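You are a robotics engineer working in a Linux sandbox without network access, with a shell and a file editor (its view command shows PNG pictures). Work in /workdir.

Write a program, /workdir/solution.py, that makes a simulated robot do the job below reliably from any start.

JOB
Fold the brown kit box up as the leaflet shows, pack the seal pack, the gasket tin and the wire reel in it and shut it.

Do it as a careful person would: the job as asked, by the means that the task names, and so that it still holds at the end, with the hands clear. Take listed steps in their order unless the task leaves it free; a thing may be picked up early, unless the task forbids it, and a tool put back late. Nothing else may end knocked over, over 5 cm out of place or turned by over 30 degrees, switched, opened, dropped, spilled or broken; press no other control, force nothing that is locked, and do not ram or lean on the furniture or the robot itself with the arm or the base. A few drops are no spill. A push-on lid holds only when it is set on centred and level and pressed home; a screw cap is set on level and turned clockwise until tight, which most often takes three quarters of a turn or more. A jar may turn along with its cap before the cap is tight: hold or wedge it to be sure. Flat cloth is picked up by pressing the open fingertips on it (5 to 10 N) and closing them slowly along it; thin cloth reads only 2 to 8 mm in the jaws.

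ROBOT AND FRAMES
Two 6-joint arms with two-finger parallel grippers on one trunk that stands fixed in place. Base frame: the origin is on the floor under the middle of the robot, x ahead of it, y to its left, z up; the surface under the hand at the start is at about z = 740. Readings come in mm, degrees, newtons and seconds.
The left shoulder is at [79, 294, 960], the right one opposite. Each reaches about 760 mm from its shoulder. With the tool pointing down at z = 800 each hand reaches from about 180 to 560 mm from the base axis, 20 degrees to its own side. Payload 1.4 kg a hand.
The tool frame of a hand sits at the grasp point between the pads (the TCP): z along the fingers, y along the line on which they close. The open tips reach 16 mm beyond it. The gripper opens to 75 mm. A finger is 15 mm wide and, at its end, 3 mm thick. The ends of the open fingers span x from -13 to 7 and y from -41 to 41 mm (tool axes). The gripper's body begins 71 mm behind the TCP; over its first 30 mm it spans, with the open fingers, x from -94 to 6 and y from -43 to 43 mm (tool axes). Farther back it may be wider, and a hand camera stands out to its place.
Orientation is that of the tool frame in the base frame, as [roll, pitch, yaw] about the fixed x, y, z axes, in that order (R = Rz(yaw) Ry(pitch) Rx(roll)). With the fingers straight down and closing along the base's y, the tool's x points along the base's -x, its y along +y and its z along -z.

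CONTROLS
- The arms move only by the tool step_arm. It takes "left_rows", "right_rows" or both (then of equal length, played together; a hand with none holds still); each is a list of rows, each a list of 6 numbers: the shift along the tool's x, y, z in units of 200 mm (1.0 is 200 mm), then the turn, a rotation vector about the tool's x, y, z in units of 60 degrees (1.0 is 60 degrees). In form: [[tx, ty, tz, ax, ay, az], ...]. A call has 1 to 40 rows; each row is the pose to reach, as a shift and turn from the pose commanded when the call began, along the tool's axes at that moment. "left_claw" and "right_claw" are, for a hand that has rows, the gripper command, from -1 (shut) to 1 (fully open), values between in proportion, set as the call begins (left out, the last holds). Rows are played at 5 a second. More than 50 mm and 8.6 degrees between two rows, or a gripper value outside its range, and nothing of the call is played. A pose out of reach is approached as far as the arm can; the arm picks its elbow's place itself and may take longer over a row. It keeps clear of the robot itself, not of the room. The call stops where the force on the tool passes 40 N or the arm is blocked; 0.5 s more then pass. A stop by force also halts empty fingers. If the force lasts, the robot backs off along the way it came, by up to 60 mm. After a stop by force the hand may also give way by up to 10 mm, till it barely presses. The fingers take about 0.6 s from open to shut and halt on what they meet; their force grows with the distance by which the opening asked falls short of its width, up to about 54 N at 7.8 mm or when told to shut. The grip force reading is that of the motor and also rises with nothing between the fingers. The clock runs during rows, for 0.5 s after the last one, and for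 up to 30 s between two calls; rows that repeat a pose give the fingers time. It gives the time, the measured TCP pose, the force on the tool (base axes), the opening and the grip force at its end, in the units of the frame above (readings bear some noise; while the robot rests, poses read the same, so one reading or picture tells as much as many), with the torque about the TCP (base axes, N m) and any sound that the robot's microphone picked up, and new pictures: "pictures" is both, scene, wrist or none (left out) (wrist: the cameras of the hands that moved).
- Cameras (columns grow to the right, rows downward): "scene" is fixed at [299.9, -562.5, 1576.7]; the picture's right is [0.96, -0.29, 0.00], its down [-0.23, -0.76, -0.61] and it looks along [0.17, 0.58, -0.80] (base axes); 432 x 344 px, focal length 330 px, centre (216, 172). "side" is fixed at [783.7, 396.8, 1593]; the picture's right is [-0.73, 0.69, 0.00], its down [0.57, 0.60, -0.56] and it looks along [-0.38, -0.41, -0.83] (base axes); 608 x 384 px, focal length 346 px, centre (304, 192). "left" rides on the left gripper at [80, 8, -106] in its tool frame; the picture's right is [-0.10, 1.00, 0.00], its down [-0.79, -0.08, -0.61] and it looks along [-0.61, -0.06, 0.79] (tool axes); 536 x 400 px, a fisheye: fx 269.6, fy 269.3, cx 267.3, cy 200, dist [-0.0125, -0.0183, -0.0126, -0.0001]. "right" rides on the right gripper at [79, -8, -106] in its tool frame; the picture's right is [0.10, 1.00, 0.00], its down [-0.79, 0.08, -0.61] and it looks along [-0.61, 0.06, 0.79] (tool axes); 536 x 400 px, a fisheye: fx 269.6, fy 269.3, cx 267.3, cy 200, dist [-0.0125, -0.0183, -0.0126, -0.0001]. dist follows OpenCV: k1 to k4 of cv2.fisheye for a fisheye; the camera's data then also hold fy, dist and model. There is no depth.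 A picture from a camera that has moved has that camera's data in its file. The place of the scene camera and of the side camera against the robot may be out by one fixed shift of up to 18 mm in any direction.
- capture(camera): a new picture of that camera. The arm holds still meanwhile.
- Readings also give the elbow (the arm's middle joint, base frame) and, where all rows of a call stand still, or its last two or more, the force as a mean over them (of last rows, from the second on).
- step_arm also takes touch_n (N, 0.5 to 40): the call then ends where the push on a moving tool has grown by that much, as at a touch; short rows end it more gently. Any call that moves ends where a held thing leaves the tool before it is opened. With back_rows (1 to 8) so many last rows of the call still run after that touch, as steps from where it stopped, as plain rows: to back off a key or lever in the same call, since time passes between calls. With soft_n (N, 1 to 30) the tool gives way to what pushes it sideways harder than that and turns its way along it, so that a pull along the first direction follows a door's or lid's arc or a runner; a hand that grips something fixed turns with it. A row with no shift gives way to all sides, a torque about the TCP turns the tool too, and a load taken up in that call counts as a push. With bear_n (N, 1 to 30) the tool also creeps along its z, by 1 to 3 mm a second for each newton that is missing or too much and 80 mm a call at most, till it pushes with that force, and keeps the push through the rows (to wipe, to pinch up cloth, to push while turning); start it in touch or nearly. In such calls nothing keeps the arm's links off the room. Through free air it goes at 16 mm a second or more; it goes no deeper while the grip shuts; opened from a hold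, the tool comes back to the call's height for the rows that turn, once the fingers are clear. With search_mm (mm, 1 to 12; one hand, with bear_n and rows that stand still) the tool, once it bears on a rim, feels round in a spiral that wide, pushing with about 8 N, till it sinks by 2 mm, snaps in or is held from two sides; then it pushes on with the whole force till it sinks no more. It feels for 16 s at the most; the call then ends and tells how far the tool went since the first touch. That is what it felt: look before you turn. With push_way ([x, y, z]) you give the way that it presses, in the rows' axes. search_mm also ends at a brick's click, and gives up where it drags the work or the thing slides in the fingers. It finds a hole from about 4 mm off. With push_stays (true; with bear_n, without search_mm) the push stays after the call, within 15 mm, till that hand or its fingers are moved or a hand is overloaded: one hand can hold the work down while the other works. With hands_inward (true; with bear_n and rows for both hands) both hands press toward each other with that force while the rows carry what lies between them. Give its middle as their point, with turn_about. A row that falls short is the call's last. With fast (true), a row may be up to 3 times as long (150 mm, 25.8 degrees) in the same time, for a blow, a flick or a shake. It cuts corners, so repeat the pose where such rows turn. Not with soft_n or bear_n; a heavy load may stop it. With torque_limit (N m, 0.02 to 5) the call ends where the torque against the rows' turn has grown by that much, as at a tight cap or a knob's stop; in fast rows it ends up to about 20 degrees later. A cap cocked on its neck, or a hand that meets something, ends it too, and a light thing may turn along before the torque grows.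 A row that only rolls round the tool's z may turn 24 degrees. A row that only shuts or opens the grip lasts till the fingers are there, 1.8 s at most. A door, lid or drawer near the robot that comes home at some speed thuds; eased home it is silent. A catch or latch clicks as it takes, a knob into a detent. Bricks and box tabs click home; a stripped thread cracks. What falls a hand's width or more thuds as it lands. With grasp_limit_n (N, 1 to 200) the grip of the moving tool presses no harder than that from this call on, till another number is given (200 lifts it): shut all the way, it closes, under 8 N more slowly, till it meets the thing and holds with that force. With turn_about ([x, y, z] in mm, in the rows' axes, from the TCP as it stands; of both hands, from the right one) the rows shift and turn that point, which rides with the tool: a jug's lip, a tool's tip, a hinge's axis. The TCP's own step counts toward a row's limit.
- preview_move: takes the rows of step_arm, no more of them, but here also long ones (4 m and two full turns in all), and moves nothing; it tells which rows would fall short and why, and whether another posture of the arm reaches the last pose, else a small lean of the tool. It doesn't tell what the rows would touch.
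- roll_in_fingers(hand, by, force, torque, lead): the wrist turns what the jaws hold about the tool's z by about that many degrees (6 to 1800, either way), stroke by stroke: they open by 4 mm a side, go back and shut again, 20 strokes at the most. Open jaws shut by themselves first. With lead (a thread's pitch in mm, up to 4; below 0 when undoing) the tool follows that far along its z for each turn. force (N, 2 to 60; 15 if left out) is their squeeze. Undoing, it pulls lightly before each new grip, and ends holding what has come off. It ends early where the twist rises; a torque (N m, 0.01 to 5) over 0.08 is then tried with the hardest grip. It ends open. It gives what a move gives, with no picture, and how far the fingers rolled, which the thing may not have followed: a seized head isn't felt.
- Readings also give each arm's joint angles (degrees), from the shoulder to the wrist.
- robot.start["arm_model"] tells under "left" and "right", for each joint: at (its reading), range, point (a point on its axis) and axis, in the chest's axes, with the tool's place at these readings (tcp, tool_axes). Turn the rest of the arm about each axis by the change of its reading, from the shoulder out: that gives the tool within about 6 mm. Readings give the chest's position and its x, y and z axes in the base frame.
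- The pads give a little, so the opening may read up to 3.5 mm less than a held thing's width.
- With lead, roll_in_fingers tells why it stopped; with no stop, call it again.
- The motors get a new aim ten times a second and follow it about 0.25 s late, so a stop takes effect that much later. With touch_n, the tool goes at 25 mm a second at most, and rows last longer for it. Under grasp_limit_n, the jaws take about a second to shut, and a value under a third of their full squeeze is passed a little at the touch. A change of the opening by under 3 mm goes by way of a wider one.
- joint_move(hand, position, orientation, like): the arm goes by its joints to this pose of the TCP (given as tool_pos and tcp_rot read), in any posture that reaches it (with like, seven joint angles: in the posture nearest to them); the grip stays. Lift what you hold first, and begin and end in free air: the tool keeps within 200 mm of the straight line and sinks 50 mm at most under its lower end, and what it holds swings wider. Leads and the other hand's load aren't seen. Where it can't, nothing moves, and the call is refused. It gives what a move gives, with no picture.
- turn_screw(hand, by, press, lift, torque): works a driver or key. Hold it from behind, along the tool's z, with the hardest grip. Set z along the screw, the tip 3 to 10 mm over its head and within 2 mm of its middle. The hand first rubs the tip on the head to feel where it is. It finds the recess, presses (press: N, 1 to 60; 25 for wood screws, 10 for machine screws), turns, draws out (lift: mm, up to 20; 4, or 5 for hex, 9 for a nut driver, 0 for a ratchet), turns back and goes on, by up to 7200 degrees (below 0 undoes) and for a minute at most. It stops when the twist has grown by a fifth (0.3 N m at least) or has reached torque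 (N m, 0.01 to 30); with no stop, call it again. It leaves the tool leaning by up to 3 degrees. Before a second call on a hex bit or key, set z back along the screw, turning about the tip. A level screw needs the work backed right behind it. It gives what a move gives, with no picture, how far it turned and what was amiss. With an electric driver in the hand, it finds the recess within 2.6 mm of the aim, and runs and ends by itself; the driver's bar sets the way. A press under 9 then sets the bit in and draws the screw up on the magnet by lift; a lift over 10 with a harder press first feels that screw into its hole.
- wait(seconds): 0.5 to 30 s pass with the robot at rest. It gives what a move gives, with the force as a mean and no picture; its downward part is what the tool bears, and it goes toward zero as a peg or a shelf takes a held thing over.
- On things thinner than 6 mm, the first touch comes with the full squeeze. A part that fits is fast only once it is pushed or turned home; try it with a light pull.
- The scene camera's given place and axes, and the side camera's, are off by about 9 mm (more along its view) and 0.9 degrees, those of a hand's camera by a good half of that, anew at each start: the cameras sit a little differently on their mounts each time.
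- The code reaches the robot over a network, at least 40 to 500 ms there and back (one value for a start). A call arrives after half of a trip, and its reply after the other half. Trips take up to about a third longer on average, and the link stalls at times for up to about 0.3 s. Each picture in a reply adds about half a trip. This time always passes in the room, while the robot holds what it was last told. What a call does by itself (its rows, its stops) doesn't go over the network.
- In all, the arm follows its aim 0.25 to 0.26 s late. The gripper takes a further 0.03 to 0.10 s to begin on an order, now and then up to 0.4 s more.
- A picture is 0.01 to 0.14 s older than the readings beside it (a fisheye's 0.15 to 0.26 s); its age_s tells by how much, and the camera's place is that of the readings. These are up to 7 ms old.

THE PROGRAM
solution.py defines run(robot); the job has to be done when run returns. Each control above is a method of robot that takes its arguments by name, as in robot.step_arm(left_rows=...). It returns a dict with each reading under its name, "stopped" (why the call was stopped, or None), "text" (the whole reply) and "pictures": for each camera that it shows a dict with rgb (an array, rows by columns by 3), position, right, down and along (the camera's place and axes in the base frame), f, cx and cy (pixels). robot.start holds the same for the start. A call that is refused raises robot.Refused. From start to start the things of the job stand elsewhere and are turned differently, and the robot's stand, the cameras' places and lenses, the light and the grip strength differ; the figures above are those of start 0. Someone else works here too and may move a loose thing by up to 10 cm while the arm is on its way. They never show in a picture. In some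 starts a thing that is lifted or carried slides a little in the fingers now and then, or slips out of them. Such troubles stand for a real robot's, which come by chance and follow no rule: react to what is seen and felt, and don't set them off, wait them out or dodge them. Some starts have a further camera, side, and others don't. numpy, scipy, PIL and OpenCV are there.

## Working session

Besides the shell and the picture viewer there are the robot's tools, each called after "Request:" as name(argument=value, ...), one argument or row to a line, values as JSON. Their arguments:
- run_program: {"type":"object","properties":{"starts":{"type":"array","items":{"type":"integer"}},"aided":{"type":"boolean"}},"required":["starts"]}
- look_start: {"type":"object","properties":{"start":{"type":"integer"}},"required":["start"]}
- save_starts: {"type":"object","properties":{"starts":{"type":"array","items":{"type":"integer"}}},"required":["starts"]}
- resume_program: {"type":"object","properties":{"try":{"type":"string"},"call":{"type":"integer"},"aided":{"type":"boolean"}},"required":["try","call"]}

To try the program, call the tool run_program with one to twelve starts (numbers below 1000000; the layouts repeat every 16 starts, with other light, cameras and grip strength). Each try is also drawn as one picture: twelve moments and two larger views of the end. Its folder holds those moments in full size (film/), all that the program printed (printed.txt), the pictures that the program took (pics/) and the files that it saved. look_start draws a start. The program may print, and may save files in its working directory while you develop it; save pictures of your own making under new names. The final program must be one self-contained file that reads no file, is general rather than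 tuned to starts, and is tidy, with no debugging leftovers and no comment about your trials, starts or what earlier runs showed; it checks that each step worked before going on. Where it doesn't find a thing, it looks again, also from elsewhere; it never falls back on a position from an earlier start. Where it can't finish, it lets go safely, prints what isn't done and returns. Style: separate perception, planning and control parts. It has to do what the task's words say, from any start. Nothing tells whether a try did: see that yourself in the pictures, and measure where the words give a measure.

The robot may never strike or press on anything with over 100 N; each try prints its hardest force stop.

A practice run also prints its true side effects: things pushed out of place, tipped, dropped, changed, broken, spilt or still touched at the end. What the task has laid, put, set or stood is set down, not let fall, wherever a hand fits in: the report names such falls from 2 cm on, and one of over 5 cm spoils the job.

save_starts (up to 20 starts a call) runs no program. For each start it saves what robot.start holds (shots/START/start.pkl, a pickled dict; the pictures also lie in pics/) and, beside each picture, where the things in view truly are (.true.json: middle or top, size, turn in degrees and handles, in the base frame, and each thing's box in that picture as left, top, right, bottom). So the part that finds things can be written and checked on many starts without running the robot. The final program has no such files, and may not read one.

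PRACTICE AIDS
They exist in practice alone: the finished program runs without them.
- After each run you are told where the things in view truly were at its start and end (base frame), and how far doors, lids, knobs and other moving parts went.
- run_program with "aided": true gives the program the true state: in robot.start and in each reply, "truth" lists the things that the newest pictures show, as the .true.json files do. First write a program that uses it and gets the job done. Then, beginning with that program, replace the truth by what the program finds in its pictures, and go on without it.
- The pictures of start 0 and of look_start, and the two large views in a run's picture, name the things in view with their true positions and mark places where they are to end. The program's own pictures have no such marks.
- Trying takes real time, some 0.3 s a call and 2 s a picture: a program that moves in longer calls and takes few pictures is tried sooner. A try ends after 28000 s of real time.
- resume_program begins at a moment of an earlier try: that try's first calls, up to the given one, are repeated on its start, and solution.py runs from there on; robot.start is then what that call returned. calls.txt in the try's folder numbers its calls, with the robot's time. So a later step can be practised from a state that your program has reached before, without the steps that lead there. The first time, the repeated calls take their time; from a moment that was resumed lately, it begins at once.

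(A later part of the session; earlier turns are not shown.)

```bash
cd /workdir; wc -c runs/080_*/printed.txt | tail -13; cmp solution.py old/solution_080.py && echo same; grep -n "def on_level" -B1 -A7 solution.py; grep -n "^[A-Z_]* = .*for u, v" solution.py; cat dev/sheet.py; python3 dev/sheet.py 080; for s in 103 107 108 109 111 115; do echo $s $(ls runs/080_start$s/pics/*.png | wc -l) $(ls runs/080_start$s/pics/*.png | tail -8 | xargs -n1 basename); done
```

```text
0 runs/080_start102/printed.txt
0 runs/080_start103/printed.txt
0 runs/080_start104/printed.txt
0 runs/080_start105/printed.txt
0 runs/080_start106/printed.txt
0 runs/080_start107/printed.txt
0 runs/080_start108/printed.txt
0 runs/080_start109/printed.txt
0 runs/080_start110/printed.txt
0 runs/080_start111/printed.txt
0 runs/080_start112/printed.txt
0 runs/080_start115/printed.txt
0 total
same
434-
435:    def on_level(self, pixels, z):
436-        rays = self.local_rays(pixels) @ self.pose.R.T
437-        return self.pose.p + rays * ((z - self.pose.p[2]) / rays[..., 2])[..., None]
438-
439-    def sees(self, pixels, margin=6):
440-        rows, columns = self.rgb.shape[:2]
441-        inside = ((pixels > margin) & (pixels < (columns - margin, rows - margin))).all(-1)
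442-        if self.fisheye is not None:
1456:WORK_AREA = np.array([(u, v, 0) for u, v in mirrored([(70, -385), (112, -350), (155, -300), (170, -150), (170, 185),
import sys,glob,cv2,numpy as np
# sheet.py RUN : last left-hand view before shutting and after it, per start
rows=[]
for d in sorted(glob.glob(f'runs/{sys.argv[1]}_*')):
    L=sorted(glob.glob(d+'/pics/*_left.png'))
    ims=[cv2.resize(cv2.imread(f)[20:330,60:480],(315,232)) for f in L[-2:]]
    cv2.putText(ims[0],d.split('start')[1],(5,22),0,0.8,(0,0,255),2); rows.append(np.hstack(ims))
while len(rows)%3: rows.append(rows[0]*0)
cv2.imwrite('v/a.png',np.vstack([np.hstack(rows[k:k+3]) for k in range(0,len(rows),3)]))
103 73 403_left.png 416_left.png 418_right.png 429_left.png 431_left.png 432_right.png 459_left.png 460_right.png
107 93 484_right.png 486_right.png 488_right.png 500_left.png 502_left.png 503_right.png 530_left.png 531_right.png
108 67 384_left.png 395_left.png 397_right.png 409_left.png 411_left.png 412_right.png 438_left.png 439_right.png
109 75 407_left.png 418_left.png 420_right.png 432_left.png 434_left.png 435_right.png 461_left.png 462_right.png
111 85 490_left.png 503_left.png 505_right.png 517_left.png 519_left.png 520_right.png 547_left.png 548_right.png
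115 83 472_left.png 483_left.png 485_right.png 497_left.png 499_left.png 500_right.png 525_left.png 526_right.png
```

View /workdir/v/a.png

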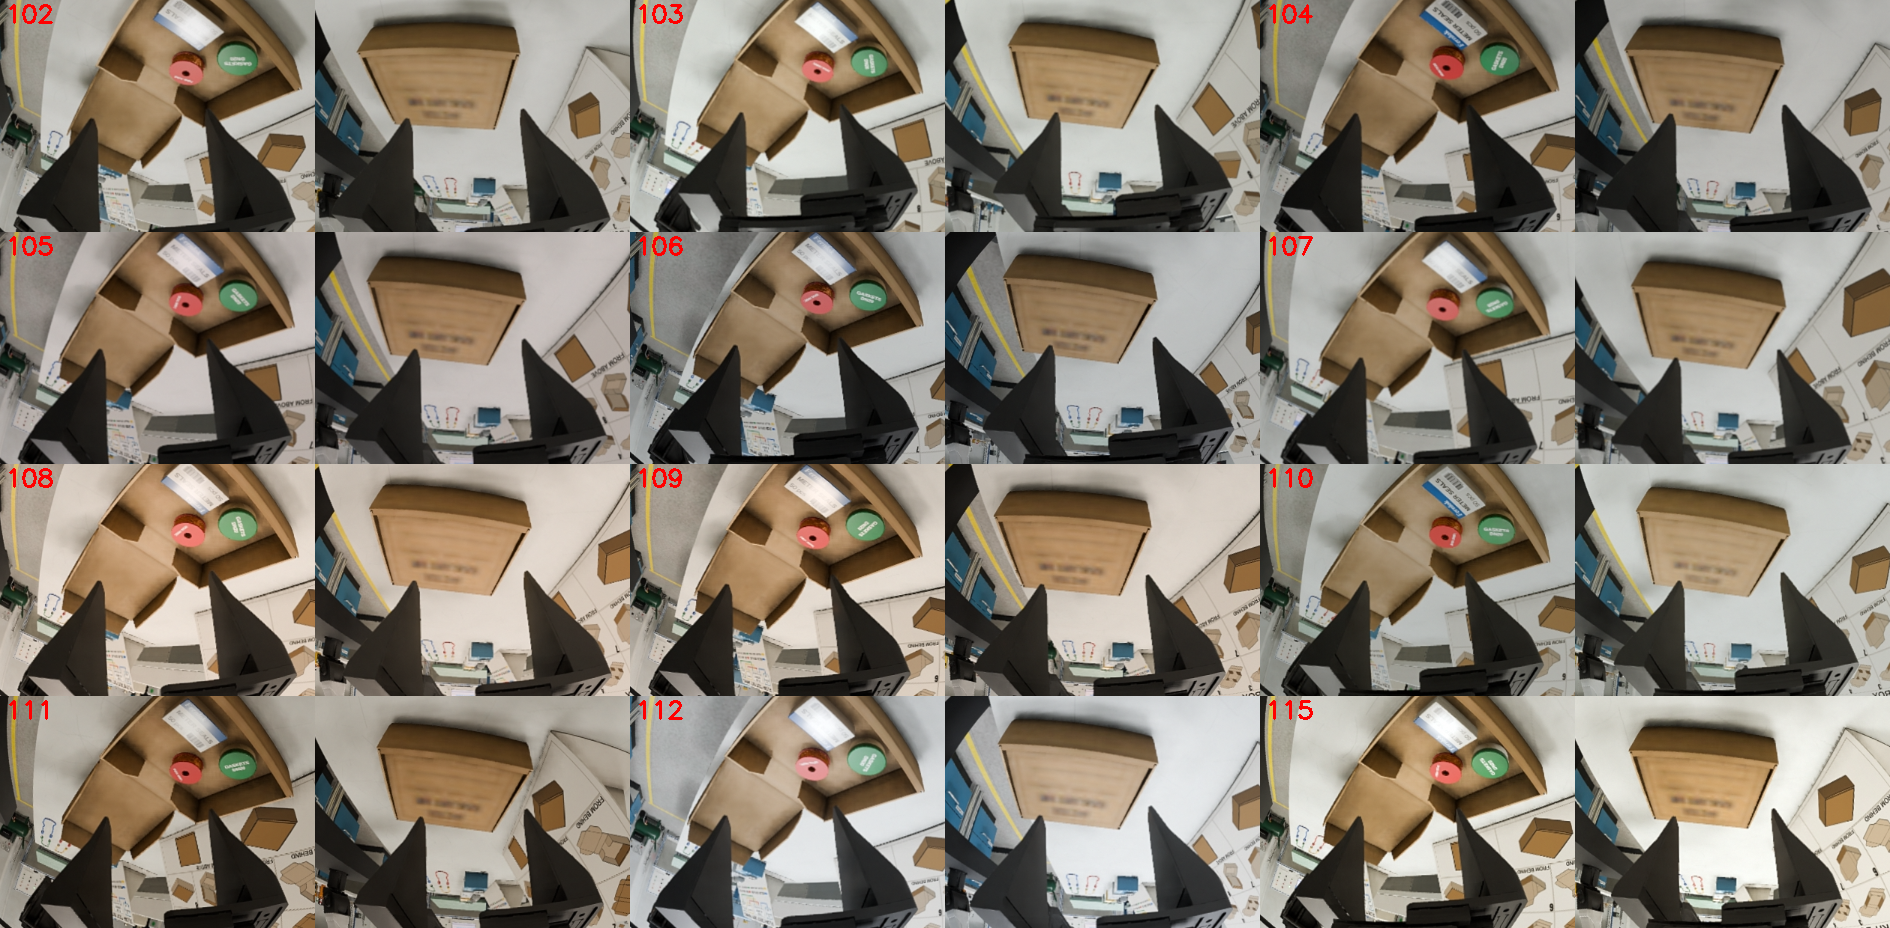

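```bash
cd /workdir && for d in runs/080_*; do echo $d $(ls $d/pics/*.png | xargs -n1 basename | sed 's/.png//;s/_left/L/;s/_right/R/' | tr '\n' ' ' | cut -d' ' -f8-26) ... $(ls $d/pics/*.png | tail -22 | xargs -n1 basename | sed 's/.png//;s/_left/L/;s/_right/R/'); grep -v -E "step_arm$|capture$|wait$" $d/calls.txt | head -6; done; python3 - <<'E'
import glob,cv2,numpy as np
L=sorted(glob.glob('/workdir/runs/080_start107/pics/*.png'))[-24:]
ims=[]
for f in L:
    im=cv2.resize(cv2.imread(f),(300,224)); cv2.putText(im,f.split('/')[-1][:-4],(5,20),0,0.6,(0,0,255),2); ims.append(im)
cv2.imwrite('/workdir/v/b107.png',np.vstack([np.hstack(ims[k:k+6]) for k in range(0,24,6)]))
E
```

```text
runs/080_start102 007R 010L 011R 015L 018L 021R 023R 038R 052L 053R 056L 057R 069L 070R 073L 074R 076L 077R 080L ... 364L 365R 381L 382R 393L 394R 397L 408L 410L 422L 424R 426R 433L 434R 437R 439R 441R 452L 454L 455R 483L 484R
runs/080_start103 007R 010L 011R 014L 016L 019R 022R 036R 047L 048R 051L 052R 063L 064R 067L 068R 070L 071R 074L ... 306L 307R 321L 322R 338L 339R 356L 357R 373L 374R 385L 386R 388L 400L 403L 416L 418R 429L 431L 432R 459L 460R
runs/080_start104 007R 010L 011R 014L 017L 020R 023L 037L 040L 055L 066L 067R 070L 071R 081L 082R 084L 085R 088L ... 339L 340R 353L 354R 370L 371R 387L 388R 404L 405R 417L 418R 420L 431L 433L 445L 447R 459L 461L 462R 487L 488R
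runs/080_start105 007R 009L 010R 014L 017L 020R 022R 037R 047L 048R 051L 052R 063L 064R 067L 068R 070L 071R 074L ... 334L 335R 349L 350R 366L 367R 383L 384R 400L 401R 412L 413R 415L 427L 429L 442L 444R 455L 457L 458R 484L 485R
runs/080_start106 007R 010L 011R 014L 016L 019R 021R 036R 047L 048R 051L 052R 063L 064R 067L 068R 070L 071R 074L ... 308L 309R 323L 324R 340L 341R 357L 358R 374L 375R 386L 387R 390L 401L 403L 415L 417R 429L 431L 432R 459L 460R
runs/080_start107 007R 010L 011R 014L 016L 019R 022L 038L 039R 041L 044L 058L 061L 075L 088L 089R 091L 092R 102L ... 430L 442L 444L 455L 457R 470L 471R 473R 475R 477L 478R 480L 481R 483L 484R 486R 488R 500L 502L 503R 530L 531R
26 54.5 s joint_move
27 55.3 s joint_move
416 917.6 s joint_move
417 918.4 s joint_move
runs/080_start108 007R 010L 011R 014L 017L 020R 032L 033R 035L 036R 039L 040R 042L 043R 046L 047R 049L 050R 068L ... 288L 289R 303L 304R 321L 322R 338L 339R 355L 356R 367L 368R 370L 382L 384L 395L 397R 409L 411L 412R 438L 439R
runs/080_start109 007R 010L 011R 014L 016L 019R 031L 032R 035L 036R 047L 048R 051L 052R 055L 056R 058L 059R 062L ... 311L 312R 326L 327R 343L 344R 360L 361R 377L 378R 390L 391R 393L 405L 407L 418L 420R 432L 434L 435R 461L 462R
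runs/080_start110 007R 010L 011R 014L 016L 019R 022L 036L 039L 053L 064L 065R 067L 069R 080L 081R 083L 084R 087L ... 321L 322R 336L 337R 353L 354R 370L 371R 387L 388R 400L 401R 403L 415L 417L 429L 431R 443L 445L 446R 473L 474R
runs/080_start111 007R 010L 011R 014L 016L 019R 031L 032R 035L 036R 046L 047R 049L 050R 053L 054R 056L 057R 060L ... 410L 411R 427L 428R 444L 445R 456L 457R 459L 471L 473L 485L 486R 488L 490L 503L 505R 517L 519L 520R 547L 548R
431 956.1 s joint_move
432 956.9 s joint_move
runs/080_start112 007R 010L 011R 014L 017L 020R 022R 037R 048L 049R 052L 053R 055L 056R 059L 060R 062L 063R 066L ... 327R 341L 342R 358L 359R 375L 376R 392L 393R 405L 406R 408L 419L 421L 424L 435L 437R 449L 451L 452R 478L 479R
runs/080_start115 007R 010L 011R 014L 016L 019R 022L 036L 039L 053L 065L 066R 069L 070R 081L 082R 085L 086R 088L ... 388L 389R 405L 406R 422L 423R 439L 440R 451L 452R 454L 456L 468L 470L 472L 483L 485R 497L 499L 500R 525L 526R
300 706.4 s joint_move
301 707.2 s joint_move
```

View /workdir/v/b107.png

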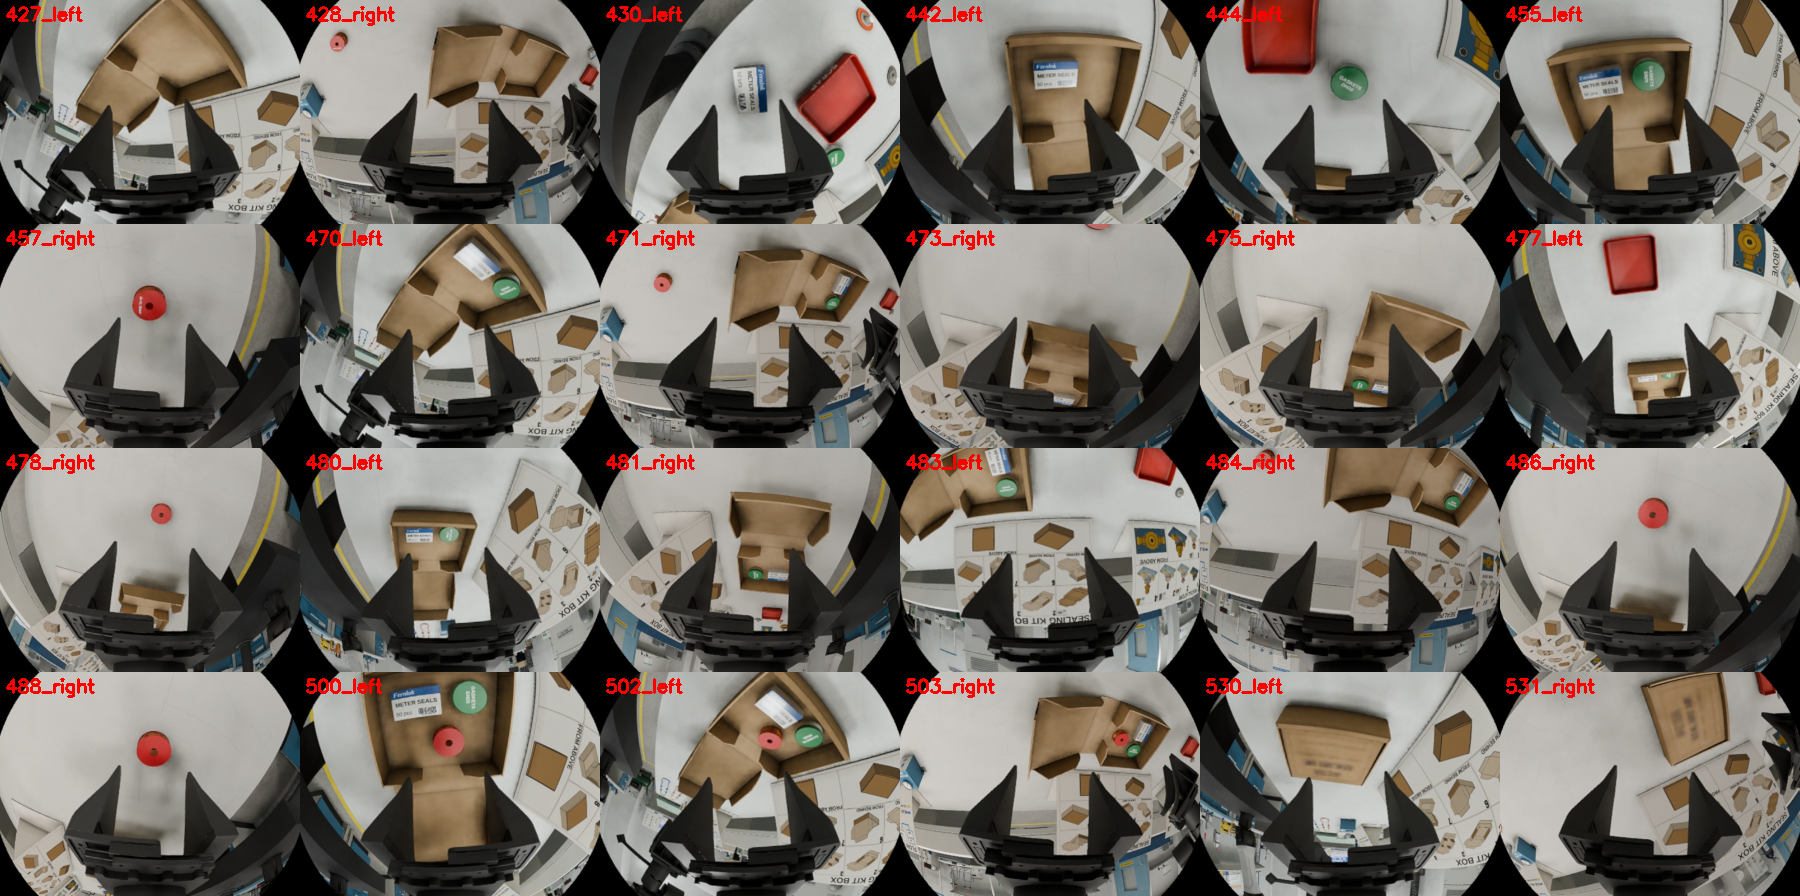

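```bash
cd /workdir && python3 - <<'E'
import glob,cv2,numpy as np
rows=[]
for s,ns in ((107,(14,22,38,41,44,58)),(111,(471,473,485,488,490,503)),(102,(424,426,434,437,441,452))):
    ims=[]
    for n in ns:
        f=glob.glob(f'/workdir/runs/080_start{s}/pics/{n:03d}_*.png')[0]
        im=cv2.resize(cv2.imread(f),(300,224)); cv2.putText(im,f'{s} '+f.split('/')[-1][:-4],(5,20),0,0.6,(0,0,255),2); ims.append(im)
    rows.append(np.hstack(ims))
cv2.imwrite('/workdir/v/b_slips.png',np.vstack(rows))
E
sed -n 16,36p runs/080_start107/calls.txt | tr '\n' ';'; echo; sed -n 422,436p runs/080_start111/calls.txt | tr '\n' ';'; echo; sed -n 370,386p runs/080_start102/calls.txt | tr '\n' ';'; echo; sed -n 284,304p runs/080_start115/calls.txt | tr '\n' ';'
```

```text
16 34.5 s step_arm;17 34.6 s capture;18 37.0 s step_arm;19 40.2 s step_arm;20 41.4 s step_arm;21 45.8 s step_arm;22 47.8 s step_arm;23 49.2 s step_arm;24 51.0 s step_arm;25 53.7 s step_arm;26 54.5 s joint_move;27 55.3 s joint_move;28 56.7 s step_arm;29 56.8 s capture;30 56.9 s capture;31 61.4 s step_arm;32 61.5 s capture;33 64.6 s step_arm;34 64.7 s capture;35 67.0 s step_arm;36 70.4 s step_arm;
422 934.8 s capture;423 937.2 s step_arm;424 940.8 s step_arm;425 942.4 s step_arm;426 945.9 s step_arm;427 947.9 s step_arm;428 949.3 s step_arm;429 951.2 s step_arm;430 955.4 s step_arm;431 956.1 s joint_move;432 956.9 s joint_move;433 958.2 s step_arm;434 958.3 s capture;435 958.4 s capture;436 962.5 s step_arm;
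370 981.8 s capture;371 984.4 s step_arm;372 984.8 s capture;373 987.6 s step_arm;374 994.0 s step_arm;375 995.8 s step_arm;376 997.9 s step_arm;377 1003.9 s step_arm;378 1005.7 s step_arm;379 1006.1 s capture;380 1006.7 s capture;381 1013.7 s step_arm;382 1014.2 s capture;383 1017.0 s step_arm;384 1017.5 s capture;385 1020.5 s step_arm;386 1020.9 s capture;
284 670.6 s step_arm;285 673.7 s step_arm;286 675.4 s step_arm;287 677.4 s step_arm;288 680.5 s step_arm;289 682.6 s step_arm;290 684.4 s step_arm;291 686.3 s step_arm;292 689.4 s step_arm;293 692.1 s step_arm;294 694.1 s step_arm;295 695.4 s step_arm;296 697.1 s step_arm;297 698.7 s step_arm;298 700.8 s step_arm;299 705.5 s step_arm;300 706.4 s joint_move;301 707.2 s joint_move;302 708.9 s step_arm;303 709.1 s capture;304 709.3 s capture;
```

View /workdir/v/b_slips.png

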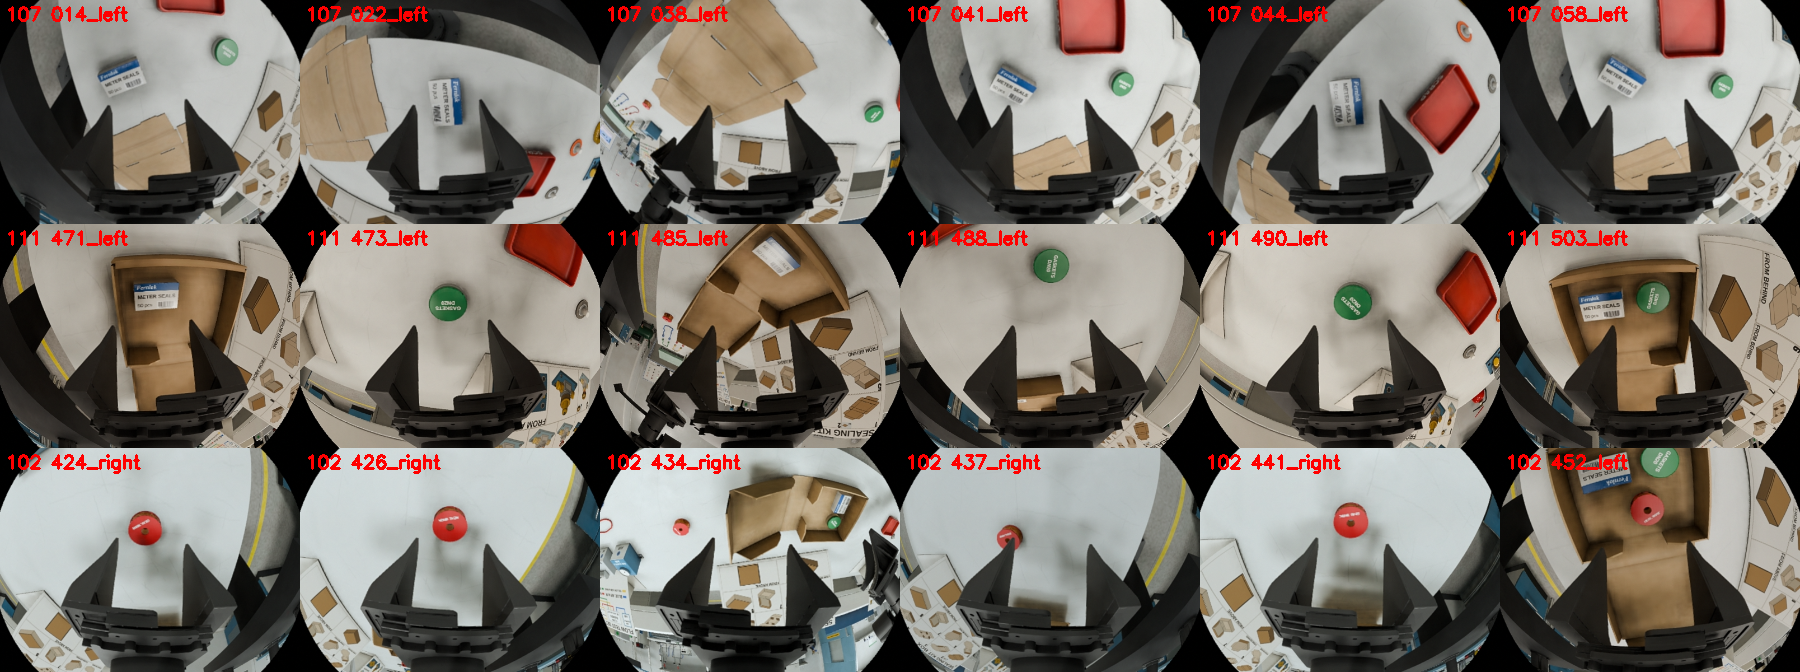

